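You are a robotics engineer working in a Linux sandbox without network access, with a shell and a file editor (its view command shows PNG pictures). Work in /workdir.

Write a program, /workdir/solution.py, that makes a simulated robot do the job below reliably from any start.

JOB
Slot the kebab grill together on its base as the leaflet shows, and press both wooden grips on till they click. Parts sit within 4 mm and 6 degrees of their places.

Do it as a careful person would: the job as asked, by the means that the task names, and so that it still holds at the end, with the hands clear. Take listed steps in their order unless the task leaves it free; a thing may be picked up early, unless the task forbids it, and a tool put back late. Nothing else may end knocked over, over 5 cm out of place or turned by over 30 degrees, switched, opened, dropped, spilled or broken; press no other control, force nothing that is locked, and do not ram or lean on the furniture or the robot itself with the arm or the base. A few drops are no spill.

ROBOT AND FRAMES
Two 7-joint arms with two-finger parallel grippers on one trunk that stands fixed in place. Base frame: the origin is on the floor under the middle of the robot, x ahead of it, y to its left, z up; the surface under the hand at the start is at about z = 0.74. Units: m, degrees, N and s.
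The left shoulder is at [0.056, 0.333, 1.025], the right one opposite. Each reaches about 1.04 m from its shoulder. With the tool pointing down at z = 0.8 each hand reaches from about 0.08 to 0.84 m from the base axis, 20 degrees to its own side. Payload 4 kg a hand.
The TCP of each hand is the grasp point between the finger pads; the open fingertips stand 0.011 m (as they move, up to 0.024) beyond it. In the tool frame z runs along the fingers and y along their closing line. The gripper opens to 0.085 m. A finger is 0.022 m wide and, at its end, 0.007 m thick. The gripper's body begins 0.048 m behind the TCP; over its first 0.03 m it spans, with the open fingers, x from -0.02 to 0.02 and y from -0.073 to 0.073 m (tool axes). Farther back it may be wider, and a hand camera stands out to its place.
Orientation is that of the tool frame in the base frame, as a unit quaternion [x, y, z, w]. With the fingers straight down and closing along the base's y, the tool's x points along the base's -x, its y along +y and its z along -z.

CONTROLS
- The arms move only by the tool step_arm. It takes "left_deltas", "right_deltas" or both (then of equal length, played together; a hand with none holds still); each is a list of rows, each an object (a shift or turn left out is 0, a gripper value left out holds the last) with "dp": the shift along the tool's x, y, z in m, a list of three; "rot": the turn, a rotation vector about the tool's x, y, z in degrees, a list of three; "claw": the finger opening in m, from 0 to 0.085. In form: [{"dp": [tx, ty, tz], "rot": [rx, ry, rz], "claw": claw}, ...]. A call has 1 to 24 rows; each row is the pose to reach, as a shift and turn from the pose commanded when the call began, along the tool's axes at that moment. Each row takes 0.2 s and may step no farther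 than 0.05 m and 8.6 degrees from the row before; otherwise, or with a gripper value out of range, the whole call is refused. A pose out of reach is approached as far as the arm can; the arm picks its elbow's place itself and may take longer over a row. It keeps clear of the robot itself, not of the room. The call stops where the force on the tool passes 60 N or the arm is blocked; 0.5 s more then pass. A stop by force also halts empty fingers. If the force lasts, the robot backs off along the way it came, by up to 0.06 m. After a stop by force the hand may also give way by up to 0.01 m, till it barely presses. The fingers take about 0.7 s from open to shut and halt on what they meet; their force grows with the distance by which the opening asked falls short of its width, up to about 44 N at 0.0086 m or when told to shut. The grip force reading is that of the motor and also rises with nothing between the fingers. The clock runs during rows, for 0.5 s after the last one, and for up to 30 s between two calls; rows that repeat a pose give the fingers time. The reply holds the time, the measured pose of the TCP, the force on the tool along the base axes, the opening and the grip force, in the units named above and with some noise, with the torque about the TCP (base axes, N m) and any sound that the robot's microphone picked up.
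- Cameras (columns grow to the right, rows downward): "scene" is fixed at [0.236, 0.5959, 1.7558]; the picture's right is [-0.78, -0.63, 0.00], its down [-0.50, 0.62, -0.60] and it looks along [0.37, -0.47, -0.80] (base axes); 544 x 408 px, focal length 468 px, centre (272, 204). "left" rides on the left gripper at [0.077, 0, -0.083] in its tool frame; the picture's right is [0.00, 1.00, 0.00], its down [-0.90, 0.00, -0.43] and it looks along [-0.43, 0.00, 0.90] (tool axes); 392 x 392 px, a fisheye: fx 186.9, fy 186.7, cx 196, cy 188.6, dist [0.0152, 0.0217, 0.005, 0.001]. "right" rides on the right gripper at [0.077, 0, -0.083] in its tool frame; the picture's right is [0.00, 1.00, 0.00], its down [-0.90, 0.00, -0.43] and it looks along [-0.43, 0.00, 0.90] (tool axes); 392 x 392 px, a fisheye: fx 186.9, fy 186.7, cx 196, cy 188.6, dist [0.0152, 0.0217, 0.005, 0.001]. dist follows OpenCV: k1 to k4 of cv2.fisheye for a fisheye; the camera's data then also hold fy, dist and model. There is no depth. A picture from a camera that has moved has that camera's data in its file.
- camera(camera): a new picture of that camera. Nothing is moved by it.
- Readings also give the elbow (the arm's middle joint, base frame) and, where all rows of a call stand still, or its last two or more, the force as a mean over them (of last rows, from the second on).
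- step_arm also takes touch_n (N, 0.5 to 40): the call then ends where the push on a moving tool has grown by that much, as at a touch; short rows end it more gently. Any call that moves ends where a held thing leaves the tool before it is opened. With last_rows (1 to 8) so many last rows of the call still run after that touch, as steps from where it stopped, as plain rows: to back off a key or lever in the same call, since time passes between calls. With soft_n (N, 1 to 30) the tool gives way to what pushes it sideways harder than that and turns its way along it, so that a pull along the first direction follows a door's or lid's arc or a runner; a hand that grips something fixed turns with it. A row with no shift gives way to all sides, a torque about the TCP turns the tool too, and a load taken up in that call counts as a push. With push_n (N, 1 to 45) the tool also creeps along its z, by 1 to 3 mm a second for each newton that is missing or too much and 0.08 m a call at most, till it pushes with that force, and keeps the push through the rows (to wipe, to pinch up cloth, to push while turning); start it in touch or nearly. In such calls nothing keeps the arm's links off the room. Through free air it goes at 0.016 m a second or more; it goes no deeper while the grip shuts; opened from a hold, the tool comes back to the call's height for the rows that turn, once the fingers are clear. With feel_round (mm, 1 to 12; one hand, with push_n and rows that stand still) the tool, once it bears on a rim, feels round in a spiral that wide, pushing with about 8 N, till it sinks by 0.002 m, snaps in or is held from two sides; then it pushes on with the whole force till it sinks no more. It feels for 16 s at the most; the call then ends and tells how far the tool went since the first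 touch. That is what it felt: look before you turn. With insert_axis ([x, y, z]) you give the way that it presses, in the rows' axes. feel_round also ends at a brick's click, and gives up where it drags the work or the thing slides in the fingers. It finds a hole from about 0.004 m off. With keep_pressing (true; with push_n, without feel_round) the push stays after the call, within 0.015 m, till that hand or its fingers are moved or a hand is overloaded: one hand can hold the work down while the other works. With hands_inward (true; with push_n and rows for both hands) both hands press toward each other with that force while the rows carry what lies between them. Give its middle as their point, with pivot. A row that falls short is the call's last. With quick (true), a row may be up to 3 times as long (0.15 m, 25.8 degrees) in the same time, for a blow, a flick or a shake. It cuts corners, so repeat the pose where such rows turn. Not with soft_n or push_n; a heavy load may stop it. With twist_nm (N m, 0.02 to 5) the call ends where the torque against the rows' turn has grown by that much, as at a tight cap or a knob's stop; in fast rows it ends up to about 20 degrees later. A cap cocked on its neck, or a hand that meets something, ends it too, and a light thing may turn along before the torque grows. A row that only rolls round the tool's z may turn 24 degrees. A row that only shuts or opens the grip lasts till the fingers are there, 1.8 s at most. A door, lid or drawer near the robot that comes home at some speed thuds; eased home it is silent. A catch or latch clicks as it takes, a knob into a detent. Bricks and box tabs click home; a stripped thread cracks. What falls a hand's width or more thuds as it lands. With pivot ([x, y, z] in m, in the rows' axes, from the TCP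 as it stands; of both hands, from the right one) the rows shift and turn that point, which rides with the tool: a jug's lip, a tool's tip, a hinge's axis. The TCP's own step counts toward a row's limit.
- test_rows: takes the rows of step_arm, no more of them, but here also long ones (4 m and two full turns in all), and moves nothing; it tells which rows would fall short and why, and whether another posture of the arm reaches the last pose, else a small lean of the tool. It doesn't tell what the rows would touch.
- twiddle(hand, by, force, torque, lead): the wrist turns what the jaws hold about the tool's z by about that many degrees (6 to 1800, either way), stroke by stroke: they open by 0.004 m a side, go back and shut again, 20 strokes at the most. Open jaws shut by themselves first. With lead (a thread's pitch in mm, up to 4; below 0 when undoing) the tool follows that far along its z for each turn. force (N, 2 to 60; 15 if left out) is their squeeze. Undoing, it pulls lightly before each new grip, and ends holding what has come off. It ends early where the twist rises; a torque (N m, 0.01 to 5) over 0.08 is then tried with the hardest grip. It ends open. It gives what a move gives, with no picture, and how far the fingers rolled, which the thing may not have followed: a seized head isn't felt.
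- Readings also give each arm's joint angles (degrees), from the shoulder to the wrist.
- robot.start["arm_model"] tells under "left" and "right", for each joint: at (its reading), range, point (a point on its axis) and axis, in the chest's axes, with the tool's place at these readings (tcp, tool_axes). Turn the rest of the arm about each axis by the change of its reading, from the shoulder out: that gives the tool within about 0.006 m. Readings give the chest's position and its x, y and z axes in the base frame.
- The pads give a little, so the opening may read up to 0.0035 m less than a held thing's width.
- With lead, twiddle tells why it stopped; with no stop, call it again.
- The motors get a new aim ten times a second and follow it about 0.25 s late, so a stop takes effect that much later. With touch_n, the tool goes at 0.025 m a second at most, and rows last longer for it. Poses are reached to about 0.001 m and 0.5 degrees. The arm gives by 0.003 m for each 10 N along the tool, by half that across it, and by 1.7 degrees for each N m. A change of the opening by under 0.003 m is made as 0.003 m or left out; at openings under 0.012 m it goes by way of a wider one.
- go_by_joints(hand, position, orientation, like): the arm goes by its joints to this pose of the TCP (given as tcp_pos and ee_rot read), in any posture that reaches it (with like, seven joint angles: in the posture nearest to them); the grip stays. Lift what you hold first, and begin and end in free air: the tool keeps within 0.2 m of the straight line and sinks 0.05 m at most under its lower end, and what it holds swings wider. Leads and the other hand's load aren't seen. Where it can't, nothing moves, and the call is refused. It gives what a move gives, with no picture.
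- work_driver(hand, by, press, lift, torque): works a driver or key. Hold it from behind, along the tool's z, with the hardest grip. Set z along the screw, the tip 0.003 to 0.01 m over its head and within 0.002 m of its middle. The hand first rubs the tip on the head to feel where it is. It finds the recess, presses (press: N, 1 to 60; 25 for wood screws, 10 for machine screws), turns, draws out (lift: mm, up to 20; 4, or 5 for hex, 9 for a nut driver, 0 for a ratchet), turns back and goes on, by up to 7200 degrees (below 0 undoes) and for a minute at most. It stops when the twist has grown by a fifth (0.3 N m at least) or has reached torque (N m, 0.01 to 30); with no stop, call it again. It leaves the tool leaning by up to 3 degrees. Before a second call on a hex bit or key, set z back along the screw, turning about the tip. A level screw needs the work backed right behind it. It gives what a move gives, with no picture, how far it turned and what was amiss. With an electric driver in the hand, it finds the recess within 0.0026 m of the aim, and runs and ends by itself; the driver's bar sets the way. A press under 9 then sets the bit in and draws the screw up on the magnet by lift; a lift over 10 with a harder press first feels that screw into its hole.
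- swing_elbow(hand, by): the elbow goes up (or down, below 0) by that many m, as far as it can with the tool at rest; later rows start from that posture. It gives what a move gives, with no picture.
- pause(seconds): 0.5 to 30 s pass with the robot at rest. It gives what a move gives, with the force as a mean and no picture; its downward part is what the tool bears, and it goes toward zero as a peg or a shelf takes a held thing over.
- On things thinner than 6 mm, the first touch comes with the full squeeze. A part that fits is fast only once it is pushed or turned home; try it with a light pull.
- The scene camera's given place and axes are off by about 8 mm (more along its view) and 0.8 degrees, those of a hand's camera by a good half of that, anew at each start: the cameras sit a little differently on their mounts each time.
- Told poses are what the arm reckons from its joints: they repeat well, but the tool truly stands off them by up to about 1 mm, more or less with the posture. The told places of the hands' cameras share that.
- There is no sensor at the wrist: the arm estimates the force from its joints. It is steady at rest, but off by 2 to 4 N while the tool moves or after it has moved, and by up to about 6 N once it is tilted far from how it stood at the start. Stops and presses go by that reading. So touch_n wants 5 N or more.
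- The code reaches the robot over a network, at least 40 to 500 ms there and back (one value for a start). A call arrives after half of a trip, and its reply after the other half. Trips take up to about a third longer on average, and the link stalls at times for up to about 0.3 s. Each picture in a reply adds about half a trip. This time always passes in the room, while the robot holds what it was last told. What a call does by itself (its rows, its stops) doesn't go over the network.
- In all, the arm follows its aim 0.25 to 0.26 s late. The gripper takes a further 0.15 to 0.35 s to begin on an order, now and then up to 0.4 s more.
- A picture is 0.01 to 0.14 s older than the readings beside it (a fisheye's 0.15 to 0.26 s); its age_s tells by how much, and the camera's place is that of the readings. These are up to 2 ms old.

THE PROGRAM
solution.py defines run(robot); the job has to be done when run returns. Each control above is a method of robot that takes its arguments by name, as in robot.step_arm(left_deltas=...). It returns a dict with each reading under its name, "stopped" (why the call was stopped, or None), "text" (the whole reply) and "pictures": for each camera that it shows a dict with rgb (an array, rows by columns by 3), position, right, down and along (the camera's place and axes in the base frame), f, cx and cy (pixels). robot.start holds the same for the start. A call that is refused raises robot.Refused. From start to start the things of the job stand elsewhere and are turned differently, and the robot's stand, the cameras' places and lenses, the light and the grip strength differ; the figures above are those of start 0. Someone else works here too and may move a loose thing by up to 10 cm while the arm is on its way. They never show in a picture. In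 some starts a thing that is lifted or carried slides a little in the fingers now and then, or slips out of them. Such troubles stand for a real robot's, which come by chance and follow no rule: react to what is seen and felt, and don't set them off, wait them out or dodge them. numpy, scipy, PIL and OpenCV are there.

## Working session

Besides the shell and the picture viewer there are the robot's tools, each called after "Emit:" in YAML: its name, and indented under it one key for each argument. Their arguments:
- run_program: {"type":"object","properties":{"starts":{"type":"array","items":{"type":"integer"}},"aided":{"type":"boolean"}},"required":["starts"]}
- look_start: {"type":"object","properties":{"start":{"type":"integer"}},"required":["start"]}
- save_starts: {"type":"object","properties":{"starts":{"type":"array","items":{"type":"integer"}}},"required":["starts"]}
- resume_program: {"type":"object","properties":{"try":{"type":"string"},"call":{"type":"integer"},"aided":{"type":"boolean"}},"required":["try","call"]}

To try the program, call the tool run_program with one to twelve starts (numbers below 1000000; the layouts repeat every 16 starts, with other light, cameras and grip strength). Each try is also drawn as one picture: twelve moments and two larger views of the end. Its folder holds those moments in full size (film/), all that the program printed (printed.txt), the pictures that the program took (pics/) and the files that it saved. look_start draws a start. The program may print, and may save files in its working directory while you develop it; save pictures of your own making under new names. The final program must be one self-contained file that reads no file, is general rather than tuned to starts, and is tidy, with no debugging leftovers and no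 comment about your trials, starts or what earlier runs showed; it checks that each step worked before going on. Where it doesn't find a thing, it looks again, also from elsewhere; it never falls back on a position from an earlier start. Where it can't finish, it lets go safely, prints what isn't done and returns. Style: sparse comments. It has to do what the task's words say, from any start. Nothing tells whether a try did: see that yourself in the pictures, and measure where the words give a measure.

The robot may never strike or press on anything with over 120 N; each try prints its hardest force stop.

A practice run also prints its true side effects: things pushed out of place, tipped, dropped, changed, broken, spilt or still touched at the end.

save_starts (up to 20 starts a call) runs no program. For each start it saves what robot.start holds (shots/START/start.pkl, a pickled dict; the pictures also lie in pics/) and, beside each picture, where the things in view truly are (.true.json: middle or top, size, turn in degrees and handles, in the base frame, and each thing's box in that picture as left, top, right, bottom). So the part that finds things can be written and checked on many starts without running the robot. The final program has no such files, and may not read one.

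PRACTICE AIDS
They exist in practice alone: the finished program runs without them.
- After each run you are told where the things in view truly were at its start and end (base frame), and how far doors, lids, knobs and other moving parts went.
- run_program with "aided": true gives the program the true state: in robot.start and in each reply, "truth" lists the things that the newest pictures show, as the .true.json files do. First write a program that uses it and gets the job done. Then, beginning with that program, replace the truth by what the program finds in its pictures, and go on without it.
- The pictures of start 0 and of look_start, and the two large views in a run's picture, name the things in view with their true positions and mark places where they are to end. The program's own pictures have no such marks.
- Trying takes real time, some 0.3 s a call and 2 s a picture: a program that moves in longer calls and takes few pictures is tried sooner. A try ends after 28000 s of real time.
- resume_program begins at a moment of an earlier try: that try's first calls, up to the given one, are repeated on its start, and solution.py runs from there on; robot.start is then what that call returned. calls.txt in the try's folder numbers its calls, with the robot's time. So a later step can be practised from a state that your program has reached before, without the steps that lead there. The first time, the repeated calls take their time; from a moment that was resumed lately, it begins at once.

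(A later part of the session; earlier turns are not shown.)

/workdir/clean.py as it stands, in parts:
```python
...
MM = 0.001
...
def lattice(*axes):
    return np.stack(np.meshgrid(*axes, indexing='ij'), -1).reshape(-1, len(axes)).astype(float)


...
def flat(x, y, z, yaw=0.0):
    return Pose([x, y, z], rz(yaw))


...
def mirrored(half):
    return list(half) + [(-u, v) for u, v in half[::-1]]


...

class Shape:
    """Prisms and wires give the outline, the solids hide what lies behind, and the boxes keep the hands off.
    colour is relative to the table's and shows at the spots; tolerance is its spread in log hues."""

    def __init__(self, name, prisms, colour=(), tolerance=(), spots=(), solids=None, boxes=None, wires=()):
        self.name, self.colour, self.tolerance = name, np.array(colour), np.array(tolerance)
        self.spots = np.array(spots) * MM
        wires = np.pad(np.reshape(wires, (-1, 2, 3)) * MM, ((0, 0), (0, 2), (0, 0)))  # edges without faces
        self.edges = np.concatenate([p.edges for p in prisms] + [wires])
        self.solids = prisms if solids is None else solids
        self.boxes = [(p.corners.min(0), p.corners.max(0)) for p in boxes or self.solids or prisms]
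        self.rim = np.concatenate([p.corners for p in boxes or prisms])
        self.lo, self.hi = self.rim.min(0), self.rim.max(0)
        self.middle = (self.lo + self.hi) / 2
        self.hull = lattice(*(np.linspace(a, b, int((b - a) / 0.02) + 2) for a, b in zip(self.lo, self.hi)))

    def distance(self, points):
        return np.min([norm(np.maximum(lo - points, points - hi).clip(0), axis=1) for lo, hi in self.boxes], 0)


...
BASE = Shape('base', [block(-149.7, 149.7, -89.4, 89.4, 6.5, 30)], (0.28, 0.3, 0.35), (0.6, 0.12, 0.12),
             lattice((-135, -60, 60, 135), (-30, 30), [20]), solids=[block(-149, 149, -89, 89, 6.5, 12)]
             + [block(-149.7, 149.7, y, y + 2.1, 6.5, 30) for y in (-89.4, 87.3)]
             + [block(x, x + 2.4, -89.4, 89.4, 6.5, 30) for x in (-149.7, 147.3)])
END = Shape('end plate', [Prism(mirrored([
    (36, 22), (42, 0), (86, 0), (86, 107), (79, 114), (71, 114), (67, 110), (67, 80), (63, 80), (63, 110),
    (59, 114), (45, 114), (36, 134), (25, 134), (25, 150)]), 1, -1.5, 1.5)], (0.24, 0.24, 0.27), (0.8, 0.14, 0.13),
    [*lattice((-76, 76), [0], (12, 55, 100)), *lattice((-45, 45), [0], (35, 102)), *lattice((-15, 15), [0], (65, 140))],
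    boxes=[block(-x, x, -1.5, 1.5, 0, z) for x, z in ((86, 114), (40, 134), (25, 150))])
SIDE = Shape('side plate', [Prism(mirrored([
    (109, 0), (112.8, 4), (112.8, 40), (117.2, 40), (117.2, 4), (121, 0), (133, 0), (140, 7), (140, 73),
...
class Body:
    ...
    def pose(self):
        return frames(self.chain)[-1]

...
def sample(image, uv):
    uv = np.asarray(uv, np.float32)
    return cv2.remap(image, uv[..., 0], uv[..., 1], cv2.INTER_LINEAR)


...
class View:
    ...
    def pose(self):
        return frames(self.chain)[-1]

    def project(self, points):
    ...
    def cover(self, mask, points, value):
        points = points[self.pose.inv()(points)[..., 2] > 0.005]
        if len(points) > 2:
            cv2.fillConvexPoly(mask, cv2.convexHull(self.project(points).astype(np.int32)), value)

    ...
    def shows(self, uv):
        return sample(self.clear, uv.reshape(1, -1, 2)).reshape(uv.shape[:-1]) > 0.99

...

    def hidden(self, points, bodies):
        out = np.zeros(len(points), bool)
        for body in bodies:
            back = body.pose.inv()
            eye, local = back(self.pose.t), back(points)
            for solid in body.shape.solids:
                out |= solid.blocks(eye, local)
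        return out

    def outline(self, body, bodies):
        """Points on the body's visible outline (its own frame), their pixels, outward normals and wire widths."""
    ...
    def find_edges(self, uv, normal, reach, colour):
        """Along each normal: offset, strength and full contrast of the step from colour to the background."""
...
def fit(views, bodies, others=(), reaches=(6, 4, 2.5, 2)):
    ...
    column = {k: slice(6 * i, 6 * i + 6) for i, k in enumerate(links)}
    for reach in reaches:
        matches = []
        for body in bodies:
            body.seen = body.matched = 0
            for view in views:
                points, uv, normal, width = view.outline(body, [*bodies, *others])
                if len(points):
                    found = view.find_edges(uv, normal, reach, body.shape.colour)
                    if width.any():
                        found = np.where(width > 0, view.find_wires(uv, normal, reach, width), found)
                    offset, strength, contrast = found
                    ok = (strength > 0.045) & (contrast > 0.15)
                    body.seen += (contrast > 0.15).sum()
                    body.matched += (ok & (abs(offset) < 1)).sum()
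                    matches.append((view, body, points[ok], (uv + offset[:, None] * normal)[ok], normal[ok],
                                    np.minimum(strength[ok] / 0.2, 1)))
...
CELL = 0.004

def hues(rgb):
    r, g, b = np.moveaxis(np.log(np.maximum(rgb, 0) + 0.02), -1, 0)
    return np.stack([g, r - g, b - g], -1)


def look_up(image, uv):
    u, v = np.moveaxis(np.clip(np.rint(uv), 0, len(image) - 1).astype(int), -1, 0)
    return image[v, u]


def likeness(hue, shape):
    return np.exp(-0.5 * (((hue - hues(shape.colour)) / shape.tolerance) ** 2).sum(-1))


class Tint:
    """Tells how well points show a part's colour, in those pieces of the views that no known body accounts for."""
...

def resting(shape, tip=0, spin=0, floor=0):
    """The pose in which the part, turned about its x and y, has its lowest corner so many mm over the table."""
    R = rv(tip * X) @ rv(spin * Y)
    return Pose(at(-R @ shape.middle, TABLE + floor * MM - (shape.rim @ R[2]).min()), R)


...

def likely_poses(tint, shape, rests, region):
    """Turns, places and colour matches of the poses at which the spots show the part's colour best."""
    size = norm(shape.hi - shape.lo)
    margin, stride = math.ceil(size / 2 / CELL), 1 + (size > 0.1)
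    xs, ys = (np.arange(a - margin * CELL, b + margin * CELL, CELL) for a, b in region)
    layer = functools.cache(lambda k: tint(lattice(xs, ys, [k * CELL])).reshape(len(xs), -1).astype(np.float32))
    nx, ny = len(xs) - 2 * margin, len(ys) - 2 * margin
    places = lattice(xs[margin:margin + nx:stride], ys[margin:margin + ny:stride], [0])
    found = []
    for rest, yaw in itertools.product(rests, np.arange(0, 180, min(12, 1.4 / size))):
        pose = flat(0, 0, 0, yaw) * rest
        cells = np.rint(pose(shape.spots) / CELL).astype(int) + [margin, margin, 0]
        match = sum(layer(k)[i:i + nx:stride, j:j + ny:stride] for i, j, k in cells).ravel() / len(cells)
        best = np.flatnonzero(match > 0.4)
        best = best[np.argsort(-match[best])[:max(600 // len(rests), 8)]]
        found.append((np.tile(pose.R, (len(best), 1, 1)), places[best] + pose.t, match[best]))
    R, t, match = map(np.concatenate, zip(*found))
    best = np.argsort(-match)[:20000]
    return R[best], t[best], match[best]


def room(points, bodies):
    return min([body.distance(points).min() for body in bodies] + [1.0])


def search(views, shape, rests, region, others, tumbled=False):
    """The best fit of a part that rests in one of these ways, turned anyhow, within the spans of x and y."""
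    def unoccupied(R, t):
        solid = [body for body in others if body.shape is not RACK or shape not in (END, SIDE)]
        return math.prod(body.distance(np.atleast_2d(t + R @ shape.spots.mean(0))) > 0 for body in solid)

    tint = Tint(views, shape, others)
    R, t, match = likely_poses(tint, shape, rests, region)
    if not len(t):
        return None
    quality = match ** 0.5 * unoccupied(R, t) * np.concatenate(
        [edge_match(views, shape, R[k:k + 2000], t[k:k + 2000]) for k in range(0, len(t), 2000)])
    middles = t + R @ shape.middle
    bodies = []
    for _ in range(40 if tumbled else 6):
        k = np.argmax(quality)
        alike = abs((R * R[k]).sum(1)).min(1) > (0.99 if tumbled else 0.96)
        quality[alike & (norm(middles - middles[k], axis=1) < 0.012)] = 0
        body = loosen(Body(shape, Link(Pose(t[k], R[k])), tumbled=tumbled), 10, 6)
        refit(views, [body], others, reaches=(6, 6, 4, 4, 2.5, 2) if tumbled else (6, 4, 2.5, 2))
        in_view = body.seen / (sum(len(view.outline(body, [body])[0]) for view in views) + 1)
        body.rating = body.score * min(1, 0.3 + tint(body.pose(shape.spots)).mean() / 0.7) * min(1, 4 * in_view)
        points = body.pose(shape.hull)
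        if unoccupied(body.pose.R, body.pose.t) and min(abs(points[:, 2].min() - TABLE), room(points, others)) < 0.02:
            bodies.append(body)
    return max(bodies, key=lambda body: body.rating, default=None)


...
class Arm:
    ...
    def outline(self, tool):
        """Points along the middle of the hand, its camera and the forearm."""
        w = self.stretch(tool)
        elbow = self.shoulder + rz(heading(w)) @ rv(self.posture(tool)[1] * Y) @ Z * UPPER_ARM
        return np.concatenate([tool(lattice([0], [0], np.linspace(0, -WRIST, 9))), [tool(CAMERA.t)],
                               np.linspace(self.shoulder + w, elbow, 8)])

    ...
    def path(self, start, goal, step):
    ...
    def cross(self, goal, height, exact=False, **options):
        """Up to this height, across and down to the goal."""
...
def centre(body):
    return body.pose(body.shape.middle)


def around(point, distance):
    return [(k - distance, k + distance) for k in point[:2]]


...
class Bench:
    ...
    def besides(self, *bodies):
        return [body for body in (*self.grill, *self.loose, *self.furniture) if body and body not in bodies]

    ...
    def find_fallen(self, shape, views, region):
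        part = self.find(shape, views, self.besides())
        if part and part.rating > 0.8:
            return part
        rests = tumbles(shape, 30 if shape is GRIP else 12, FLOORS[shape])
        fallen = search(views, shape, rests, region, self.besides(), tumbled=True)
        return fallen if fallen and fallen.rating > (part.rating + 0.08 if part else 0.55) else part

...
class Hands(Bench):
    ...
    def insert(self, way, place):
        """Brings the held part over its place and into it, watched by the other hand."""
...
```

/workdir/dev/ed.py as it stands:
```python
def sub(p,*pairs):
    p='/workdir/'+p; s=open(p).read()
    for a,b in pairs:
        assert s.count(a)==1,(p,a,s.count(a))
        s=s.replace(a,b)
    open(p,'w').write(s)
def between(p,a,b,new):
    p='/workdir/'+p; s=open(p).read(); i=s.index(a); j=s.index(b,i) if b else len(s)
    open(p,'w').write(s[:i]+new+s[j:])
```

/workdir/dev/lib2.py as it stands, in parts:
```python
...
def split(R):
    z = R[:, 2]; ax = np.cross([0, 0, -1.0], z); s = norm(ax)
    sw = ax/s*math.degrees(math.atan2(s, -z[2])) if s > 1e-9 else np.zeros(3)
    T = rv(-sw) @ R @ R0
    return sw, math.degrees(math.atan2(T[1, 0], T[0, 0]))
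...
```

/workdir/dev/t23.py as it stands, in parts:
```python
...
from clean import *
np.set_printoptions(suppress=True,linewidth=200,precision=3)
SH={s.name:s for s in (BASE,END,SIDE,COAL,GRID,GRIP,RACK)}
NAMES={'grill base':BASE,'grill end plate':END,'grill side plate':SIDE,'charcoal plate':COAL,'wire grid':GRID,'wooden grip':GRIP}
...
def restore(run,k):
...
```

View /workdir/v/m1.png

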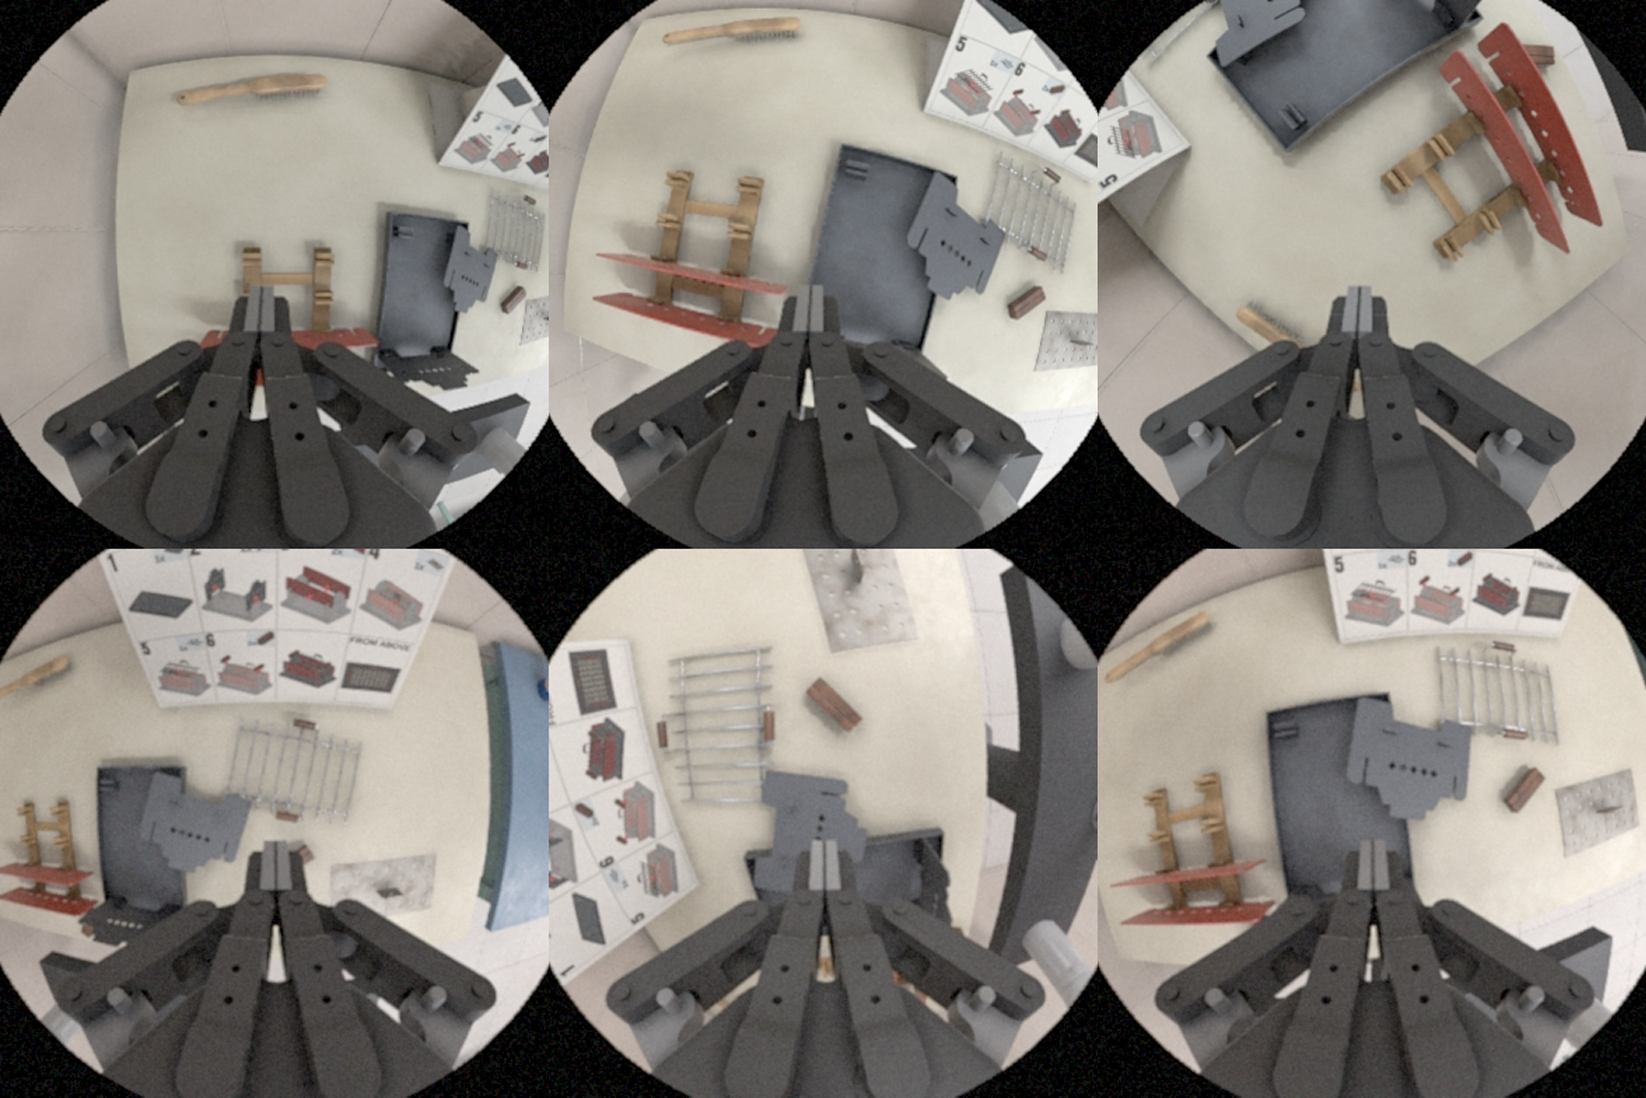

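View /workdir/v/m.png

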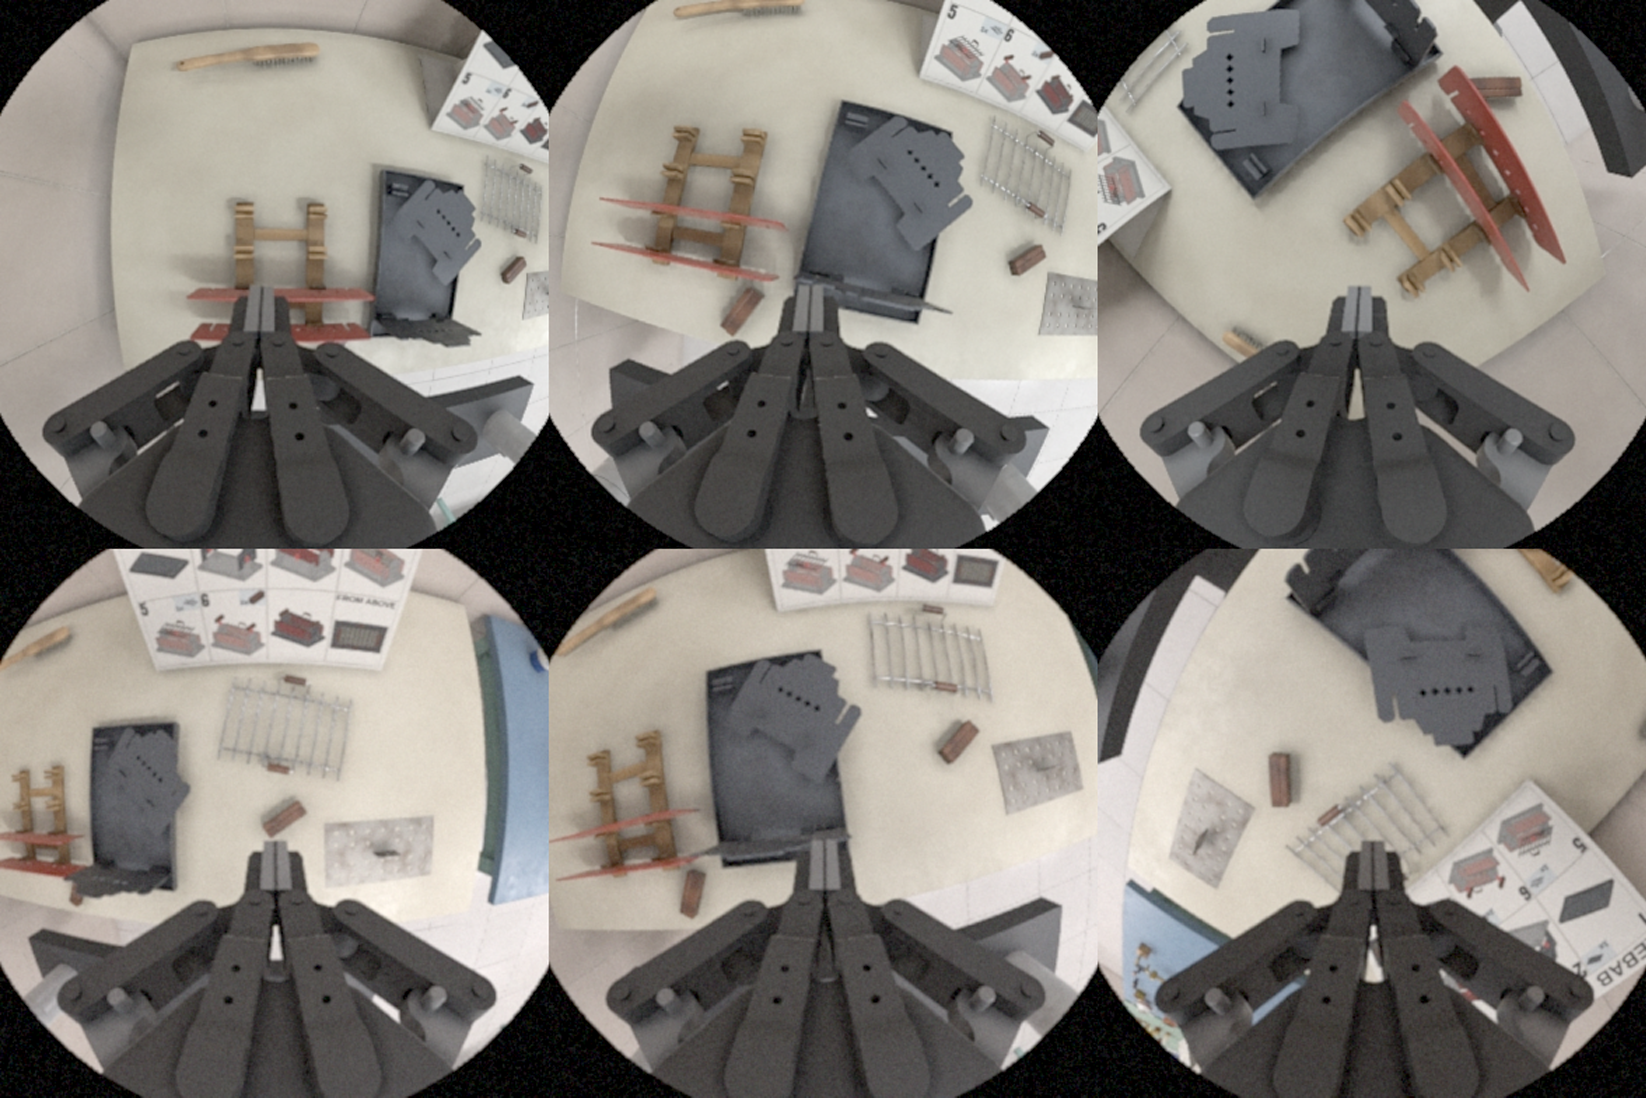

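```bash
cd /workdir && cat > dev/t24.py <<'EOF'
import sys; sys.path.insert(0,'/workdir/dev')
from t23 import *
for run,k in (('026_start20',30),('021_start20',10),('026_start20',10),('019_start20',18),('019_start10',None)):
    if k is None: k=[int(l.split()[-1]) for l in open(f'/workdir/runs/{run}/log.txt') if ' tour ' in l][1]
    j,S,view=restore(run,k); V=[view(d) for d in S[k:k+8]]
    T=[t for d in S[k:k+8] for t in d['truth'] if t['name']=='grill end plate' and t['tilt']>30][0]; print(run,k,T['centre'],T['yaw'],T['tilt'])
    for v in V:
        P=np.array(T['centre'])+lattice((-.025,0,.025),(-.025,0,.025),[0]); uv=v.project(P)
        if v.shows(uv).all():
            c=sample(v.image,uv[None])[0]; B=j.base.pose(lattice(np.linspace(-.13,.13,14),np.linspace(-.07,.07,8),[.012])); B=B[norm((B-T['centre'])[:,:2],axis=1)>.11]
            uv=v.project(B); b=sample(v.image,uv[None])[0][v.shows(uv)]
            print('  plate',np.median(c,0),np.median(hues(c),0),' base',len(b) and (np.percentile(b[:,1],[10,50,90]),np.median(hues(b),0)))
EOF
export OMP_NUM_THREADS=1; python3 dev/t24.py
```

```text
026_start20 30 [0.564, -0.079, 0.769] 83.0 87
  plate [0.456 0.503 0.605] [-0.648 -0.08   0.197]  base (array([0.17 , 0.381, 0.473]), array([-0.913, -0.091,  0.196], dtype=float32))
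  plate [0.388 0.42  0.511] [-0.82  -0.083  0.187]  base (array([0.303, 0.36 , 0.402]), array([-0.968, -0.083,  0.189], dtype=float32))
  plate [0.419 0.451 0.55 ] [-0.752 -0.075  0.175]  base (array([0.165, 0.279, 0.322]), array([-1.208, -0.063,  0.173], dtype=float32))
  plate [0.374 0.401 0.477] [-0.865 -0.076  0.164]  base (array([0.216, 0.288, 0.323]), array([-1.178, -0.065,  0.163], dtype=float32))
  plate [0.442 0.482 0.556] [-0.69  -0.076  0.155]  base (array([0.164, 0.29 , 0.339]), array([-1.173, -0.052,  0.163], dtype=float32))
021_start20 10 [0.584, -0.013, 0.772] -61.0 80
  plate [0.393 0.43  0.527] [-0.798 -0.094  0.199]  base (array([0.127, 0.326, 0.426]), array([-1.062, -0.092,  0.192], dtype=float32))
  plate [0.338 0.365 0.451] [-0.954 -0.077  0.198]  base (array([0.18 , 0.303, 0.377]), array([-1.131, -0.082,  0.191], dtype=float32))
  plate [0.38 0.42 0.52] [-0.821 -0.094  0.209]  base (array([0.13 , 0.316, 0.446]), array([-1.092, -0.086,  0.2  ], dtype=float32))
  plate [0.298 0.317 0.374] [-1.086 -0.064  0.155]  base (array([0.116, 0.236, 0.288]), array([-1.363, -0.053,  0.169], dtype=float32))
  plate [0.292 0.315 0.38 ] [-1.093 -0.058  0.171]  base (array([0.171, 0.24 , 0.295]), array([-1.345, -0.056,  0.171], dtype=float32))
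  plate [0.317 0.342 0.407] [-1.015 -0.073  0.177]  base (array([0.125, 0.256, 0.317]), array([-1.288, -0.059,  0.165], dtype=float32))
026_start20 10 [0.718, 0.241, 0.748] 144.0 95
  plate [0.327 0.356 0.431] [-0.979 -0.072  0.183]  base (array([0.184, 0.386, 0.444]), array([-0.902, -0.087,  0.198], dtype=float32))
  plate [0.323 0.344 0.414] [-1.012 -0.052  0.178]  base 0
  plate [0.287 0.305 0.36 ] [-1.123 -0.053  0.147]  base (array([0.189, 0.339, 0.388]), array([-1.024, -0.082,  0.189], dtype=float32))
  plate [0.305 0.324 0.387] [-1.067 -0.059  0.171]  base (array([0.191, 0.388, 0.458]), array([-0.898, -0.085,  0.2  ], dtype=float32))
  plate [0.279 0.29  0.334] [-1.172 -0.048  0.127]  base (array([0.152, 0.283, 0.333]), array([-1.193, -0.056,  0.164], dtype=float32))
  plate [0.258 0.269 0.308] [-1.242 -0.031  0.139]  base (array([0.205, 0.294, 0.333]), array([-1.159, -0.063,  0.169], dtype=float32))
019_start20 18 [0.686, 0.174, 0.762] -113.0 85
  plate [0.318 0.342 0.417] [-1.016 -0.075  0.187]  base (array([0.2  , 0.392, 0.444]), array([-0.886, -0.088,  0.198], dtype=float32))
  plate [0.318 0.338 0.414] [-1.027 -0.068  0.19 ]  base 0
  plate [0.299 0.311 0.371] [-1.107 -0.043  0.159]  base (array([0.251, 0.351, 0.397]), array([-0.992, -0.079,  0.181], dtype=float32))
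  plate [0.298 0.313 0.379] [-1.099 -0.056  0.175]  base (array([0.218, 0.393, 0.459]), array([-0.885, -0.084,  0.197], dtype=float32))
  plate [0.279 0.287 0.332] [-1.18  -0.027  0.13 ]  base (array([0.155, 0.29 , 0.338]), array([-1.172, -0.062,  0.167], dtype=float32))
  plate [0.249 0.264 0.299] [-1.259 -0.029  0.14 ]  base (array([0.206, 0.292, 0.333]), array([-1.163, -0.056,  0.176], dtype=float32))
  plate [0.273 0.281 0.325] [-1.202 -0.027  0.14 ]  base (array([0.207, 0.308, 0.36 ]), array([-1.114, -0.065,  0.167], dtype=float32))
019_start10 10 [0.707, 0.235, 0.761] -24.0 75
  plate [0.294 0.315 0.364] [-1.094 -0.062  0.134]  base (array([0.254, 0.43 , 0.481]), array([-0.799, -0.082,  0.172], dtype=float32))
  plate [0.319 0.339 0.409] [-1.025 -0.056  0.179]  base (array([0.129, 0.287, 0.386]), array([-1.192, -0.097,  0.191], dtype=float32))
  plate [0.273 0.285 0.334] [-1.186 -0.036  0.143]  base (array([0.207, 0.378, 0.42 ]), array([-0.921, -0.079,  0.18 ], dtype=float32))
  plate [0.296 0.311 0.373] [-1.104 -0.047  0.17 ]  base (array([0.199, 0.398, 0.434]), array([-0.873, -0.087,  0.198], dtype=float32))
  plate [0.238 0.246 0.282] [-1.326 -0.034  0.138]  base (array([0.194, 0.292, 0.333]), array([-1.164, -0.07 ,  0.174], dtype=float32))
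  plate [0.217 0.225 0.26 ] [-1.408 -0.021  0.138]  base (array([0.224, 0.284, 0.332]), array([-1.192, -0.072,  0.17 ], dtype=float32))
```

```bash
cd /workdir && cat > /tmp/e1.py <<'EOF'
import sys; sys.path.insert(0,'/workdir/dev')
from ed import *
between('src/d_search.py','def likeness','def resting','''def colour_map(view, shape, others):
    """How well each pixel shows the part's colour, and which pixels no known body accounts for."""
    hue, free = hues(view.image), view.clear.copy()
    like = shape.likeness(hue)
    for body in (body for body in others if body.shape.solids):
        aside = np.ones_like(free)
        for solid in body.shape.solids:
            view.cover(aside, body.pose(np.linspace(solid.edges[:, 0], solid.edges[:, 1], 5)), 0)
        free *= np.maximum(aside, like > body.shape.likeness(hue) + 0.4)
    return free * cv2.dilate(like, np.ones((3, 3))), free


def edge_map(view):
    light = np.log(cv2.GaussianBlur(view.image.mean(2), (0, 0), 1) + 0.1)
    edges = np.clip(norm(np.gradient(light), axis=0) / 0.025 - 0.8, 0, 1)
    return view.clear * cv2.blur(cv2.dilate(edges, np.ones((3, 3))), (5, 5)), view.clear


def vote(views, maps, points):
    """For each point, the mean of the maps over the views in which it counts."""
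    total, count = 0.06, 0.2
    for view, (value, weight) in zip(views, maps):
        uv = view.project(points)
        total, count = total + look_up(value, uv), count + look_up(weight, uv)
    return total / count


def edge_match(views, shape, R, t, faint=0.0, blur=2.5):
    """For many poses: how well the outline lies on steps of colour, of either sense where the contrast is faint."""
    a, b, n1, n2 = shape.edges.transpose(1, 0, 2)
    length = norm(b - a, axis=1)
    count = (length / (norm(shape.hi - shape.lo) / 14)).round().astype(int)
    count = np.maximum(count, length > 0.012)
    i = np.repeat(np.arange(len(a)), count)
    part = (np.arange(len(i)) - (np.cumsum(count) - count)[i] + 0.5) / count[i]
    points, along, n1, n2 = a[i] + part[:, None] * (b - a)[i], (b - a)[i], n1[i], n2[i]
    total = seen = whole = 0
    for view in views:
        sight = points - np.einsum('nji,nj->ni', R, view.pose.t - t)[:, None]
        n, m = np.nonzero(((sight * n1).sum(2) < 0) != ((sight * n2).sum(2) < 0))
        out = np.cross(along[m], sight[n, m])
        extent = norm(out, axis=1) / norm(sight[n, m], axis=1) ** 2 / count[i][m]
        out *= (np.sign((out * (n1 + n2)[m]).sum(1)) * norm(sight[n, m], axis=1) / norm(out, axis=1))[:, None]
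        inner, outer = (view.project(np.einsum('nij,nj->ni', R[n], points[m] + out * k / view.lens[0]) + t[n])
                        for k in (-0.7 * blur, blur))
        clear = look_up(view.clear, outer) * look_up(view.clear, inner) * extent
        inner, outer = look_up(view.image, inner), look_up(view.image, outer)
        contrast = norm(outer - shape.colour, axis=1)
        step = np.where(contrast < faint, norm(outer - inner, axis=1),
                        ((outer - inner) * (outer - shape.colour)).sum(1) / (contrast + 0.05))
        total = total + np.bincount(n, np.clip(step / (0.1 + 0.5 * contrast), 0, 1) * clear, len(t))
        seen, whole = seen + np.bincount(n, clear, len(t)), whole + np.bincount(n, extent, len(t))
    return total / (np.maximum(seen, 0.6 * whole / len(views)) + 1e-9)


''')
between('src/d_search.py','def hues','def look_up','')
sub('src/b_shapes.py',('class Shape:','''def hues(rgb):
    r, g, b = np.moveaxis(np.log(np.maximum(rgb, 0) + 0.02), -1, 0)
    return np.stack([g, r - g, b - g], -1)


class Shape:'''),
('''    def distance(self, points):''','''    def likeness(self, hue):
        return np.exp(-0.5 * (((hue - hues(self.colour)) / self.tolerance) ** 2).sum(-1))

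    def distance(self, points):'''),
('''SIDE = Shape(''','''END_EDGE = MM * np.insert(mirrored([(12, 22), (39, 11), (55, 0), (80, 0), (86, 22), (86, 50), (86, 78), (84, 109),
                                    (55, 114), (40, 126), (18, 150), (0, 87), (20, 87)]), 1, 0, 1)
SIDE = Shape('''))
between('src/d_search.py','def likely_poses','def room','''def likely_poses(signs, shape, rests, region):
    """Turns, places and matches of the poses at which the part's points show their signs best."""
    @functools.cache
    def layer(sign, k):
        return sign(lattice(xs, ys, [k * CELL])).reshape(len(xs), -1).astype(np.float32)

    def mean(sign, points):
        cells = np.rint(points / CELL).astype(int) + [margin, margin, 0]
        return sum(layer(sign, k)[i:i + nx:stride, j:j + ny:stride] for i, j, k in cells.tolist()).ravel() / len(cells)

    size = norm(shape.hi - shape.lo)
    margin, stride = math.ceil(size / 2 / CELL), 1 + (size > 0.1)
    xs, ys = (np.arange(a - margin * CELL, b + margin * CELL, CELL) for a, b in region)
    nx, ny = len(xs) - 2 * margin, len(ys) - 2 * margin
    places = lattice(xs[margin:margin + nx:stride], ys[margin:margin + ny:stride], [0])
    found = []
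    for rest, yaw in itertools.product(rests, np.arange(0, 180, min(12, 1.4 / size))):
        pose = flat(0, 0, 0, yaw) * rest
        match = math.prod(mean(sign, pose(points)) for sign, points in signs)
        best = np.flatnonzero(match > 0.4 ** len(signs))
        best = best[np.argsort(-match[best])[:max(600 // len(rests), 8)]]
        found.append((np.tile(pose.R, (len(best), 1, 1)), places[best] + pose.t, match[best]))
    R, t, match = map(np.concatenate, zip(*found))
    best = np.argsort(-match)[:20000]
    return R[best], t[best], match[best]


''')
sub('src/d_search.py',('''    tint = Tint(views, shape, others)
    R, t, match = likely_poses(tint, shape, rests, region)
''','''    dark = tumbled and shape is END  # it may lie on the base, which has its colour
    masks = [body for body in others if not dark or body.shape is not BASE]
    tint = functools.partial(vote, views, [colour_map(view, shape, masks) for view in views])
    signs = [(tint, shape.spots)]
    if dark:
        signs.append((functools.partial(vote, views, [edge_map(view) for view in views]), END_EDGE))
    R, t, match = likely_poses(signs, shape, rests, region)
'''),("R[k:k + 2000], t[k:k + 2000])","R[k:k + 2000], t[k:k + 2000], 0.5 * dark)"))
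sub('src/c_sight.py',('''view.find_edges(uv, normal, reach, body.shape.colour)''','''view.find_edges(uv, normal, reach, view.colour(body))'''),
('''    def hidden(self''','''    def colour(self, body):
        """A tumbled body catches the light in its own way, so its colour is read off the picture."""
        if not body.tumbled:
            return body.shape.colour
        uv = self.project(body.pose(body.shape.spots))
        colours = sample(self.image, uv[None])[0]
        colours = colours[self.shows(uv) & (body.shape.likeness(hues(colours)) > 0.3)]
        return np.median(colours, 0) if len(colours) > 2 else body.shape.colour

    def hidden(self'''))
EOF
python3 /tmp/e1.py && ./mk.sh && cat > dev/t25.py <<'EOF'
# offline fallen search on several recorded cases
import sys; sys.path.insert(0,'/workdir/dev')
from t23 import *
import clean
CASES=eval(sys.argv[1]) if len(sys.argv)>1 else [('026_start20',30,END),('026_start20',38,END),('021_start20',10,END),('026_start20',10,END),('019_start20',18,END),('019_start10',10,END)]
_refit=clean.refit
for run,k,shape in CASES:
    j,S,view=restore(run,k); V=[view(d) for d in S[k:k+8]]
    j.loose=[b for b in j.loose if not b.tumbled]
    T={tuple(t['centre']):t for d in S[k:k+8] for t in d['truth'] if NAMES.get(t['name']) is shape}
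    T=[t for t in T.values() if all(norm(centre(b)-t['centre'])>0.01 for b in j.besides() if b.shape is shape)][0]
    B=[]
    def refit(views,bodies,*a,**k): _refit(views,bodies,*a,**k); B.extend(bodies)
    clean.refit=refit
    t0=time.time(); p=j.find_fallen(shape,V,around(T['centre']+np.array([-.04,-.03,0]),0.19))
    print(run,k,T['centre'],T['tilt'],'->',p and (((centre(p)-T['centre'])*1e3).round(1),round(p.pose.tilt),round(p.rating,2),round(p.score,2),p.seen),'%.0fs'%(time.time()-t0))
    B=[b for b in B if b.tumbled]; good=[norm(centre(b)-T['centre'])<0.005 for b in B]
    print('    true at ranks',[i for i,g in enumerate(good) if g][:12],'best false',[(centre(b).round(2).tolist(),round(float(b.rating),2),int(b.seen)) for b in sorted((b for b,g in zip(B,good) if not g),key=lambda b:-b.rating)[:2]],flush=True)
EOF
export OMP_NUM_THREADS=1; python3 dev/t25.py
```

```text
1647 clean.py
026_start20 30 [0.564, -0.079, 0.769] 87 -> (array([-1. ,  0.5,  1.8]), 87, np.float64(0.92), np.float64(0.92), np.int64(574)) 24s
    true at ranks [13, 25, 26, 33, 34] best false [([0.35, -0.02, 0.9], 0.65, 42), ([0.35, -0.08, 0.91], 0.56, 87)]
026_start20 38 [0.564, -0.079, 0.769] 87 -> (array([-0.6,  0.2,  1. ]), 88, np.float64(0.89), np.float64(0.89), np.int64(600)) 23s
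    true at ranks [4, 5, 11, 12, 14, 16, 19, 31, 36] best false [([0.34, -0.02, 0.93], 0.61, 58), ([0.35, -0.02, 0.94], 0.61, 62)]
021_start20 10 [0.584, -0.013, 0.772] 80 -> (array([ 0.2, -0.2,  1.1]), 80, np.float64(0.85), np.float64(0.85), np.int64(478)) 24s
    true at ranks [0, 1, 2, 3, 5, 7, 8, 9, 10, 19, 22, 23] best false [([0.41, 0.04, 0.83], 0.57, 237), ([0.58, -0.01, 0.78], 0.54, 498)]
026_start20 10 [0.718, 0.241, 0.748] 95 -> (array([0.7, 0.5, 1.3]), 95, np.float64(0.92), np.float64(0.92), np.int64(491)) 24s
    true at ranks [0, 1, 2, 3, 4, 5, 7, 8, 15, 23] best false [([0.85, 0.38, 0.89], 0.87, 72), ([0.86, 0.35, 0.89], 0.84, 71)]
019_start20 18 [0.686, 0.174, 0.762] 85 -> (array([0.2, 0.6, 1.5]), 85, np.float64(0.91), np.float64(0.91), np.int64(517)) 23s
    true at ranks [0, 1, 2, 3, 4, 5, 6, 7, 8, 9, 11, 12] best false [([0.64, 0.05, 0.82], 0.46, 293), ([0.64, 0.05, 0.81], 0.45, 258)]
019_start10 10 [0.707, 0.235, 0.761] 75 -> (array([0.1, 1.1, 1.2]), 75, np.float64(0.92), np.float64(0.92), np.int64(446)) 25s
    true at ranks [0, 1, 2, 3, 4, 5, 9, 12, 24, 30] best false [([0.59, 0.04, 0.82], 0.59, 367), ([0.59, 0.03, 0.81], 0.57, 338)]
```

```bash
cd /workdir && python3 - <<'EOF'
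import sys; sys.path.insert(0,'/workdir/dev')
from ed import *
sub('dev/t25.py',("round(float(b.rating),2),int(b.seen))","round(float(b.rating),2),int(b.seen),sum(len(v.outline(b,[b])[0]) for v in V),round(b.pose.tilt),round(float(b.pose(shape.hull)[:,2].min()),2),round(float(room(b.pose(shape.hull),j.besides())),3))"),
("round(p.score,2),p.seen)","round(p.score,2),p.seen,sum(len(v.outline(p,[p])[0]) for v in V))"),("precision","precision") if 0 else ("import clean\n","import clean\nnp.set_printoptions(legacy='1.25')\n"))
EOF
export OMP_NUM_THREADS=1; python3 dev/t25.py "[('026_start20',30,END),('026_start20',48,END),('021_start20',10,END),('026_start20',10,END)]"
```

```text
026_start20 30 [0.564, -0.079, 0.769] 87 -> (array([-1. ,  0.5,  1.8]), 87, 0.92, 0.92, 574, 710) 23s
    true at ranks [13, 25, 26, 33, 34] best false [([0.35, -0.02, 0.9], 0.65, 42, 81, 128, 0.82, 0.048), ([0.35, -0.08, 0.91], 0.56, 87, 129, 54, 0.82, 0.039)]
026_start20 48 [0.564, -0.079, 0.769] 87 -> None 23s
    true at ranks [] best false [([0.36, 0.05, 0.89], 0.51, 61, 80, 103, 0.82, 0.028), ([0.35, 0.05, 0.89], 0.49, 70, 61, 123, 0.8, 0.027)]
021_start20 10 [0.584, -0.013, 0.772] 80 -> (array([ 0.2, -0.2,  1.1]), 80, 0.85, 0.85, 478, 763) 24s
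    true at ranks [0, 1, 2, 3, 5, 7, 8, 9, 10, 19, 22, 23] best false [([0.41, 0.04, 0.83], 0.57, 237, 365, 0, 0.75, 0.0), ([0.58, -0.01, 0.78], 0.54, 498, 774, 83, 0.77, 0.003)]
026_start20 10 [0.718, 0.241, 0.748] 95 -> (array([0.7, 0.5, 1.3]), 95, 0.92, 0.92, 491, 580) 23s
    true at ranks [0, 1, 2, 3, 4, 5, 7, 8, 15, 23] best false [([0.85, 0.38, 0.89], 0.87, 72, 73, 136, 0.83, 0.256), ([0.86, 0.35, 0.89], 0.84, 71, 73, 134, 0.82, 0.248)]
```

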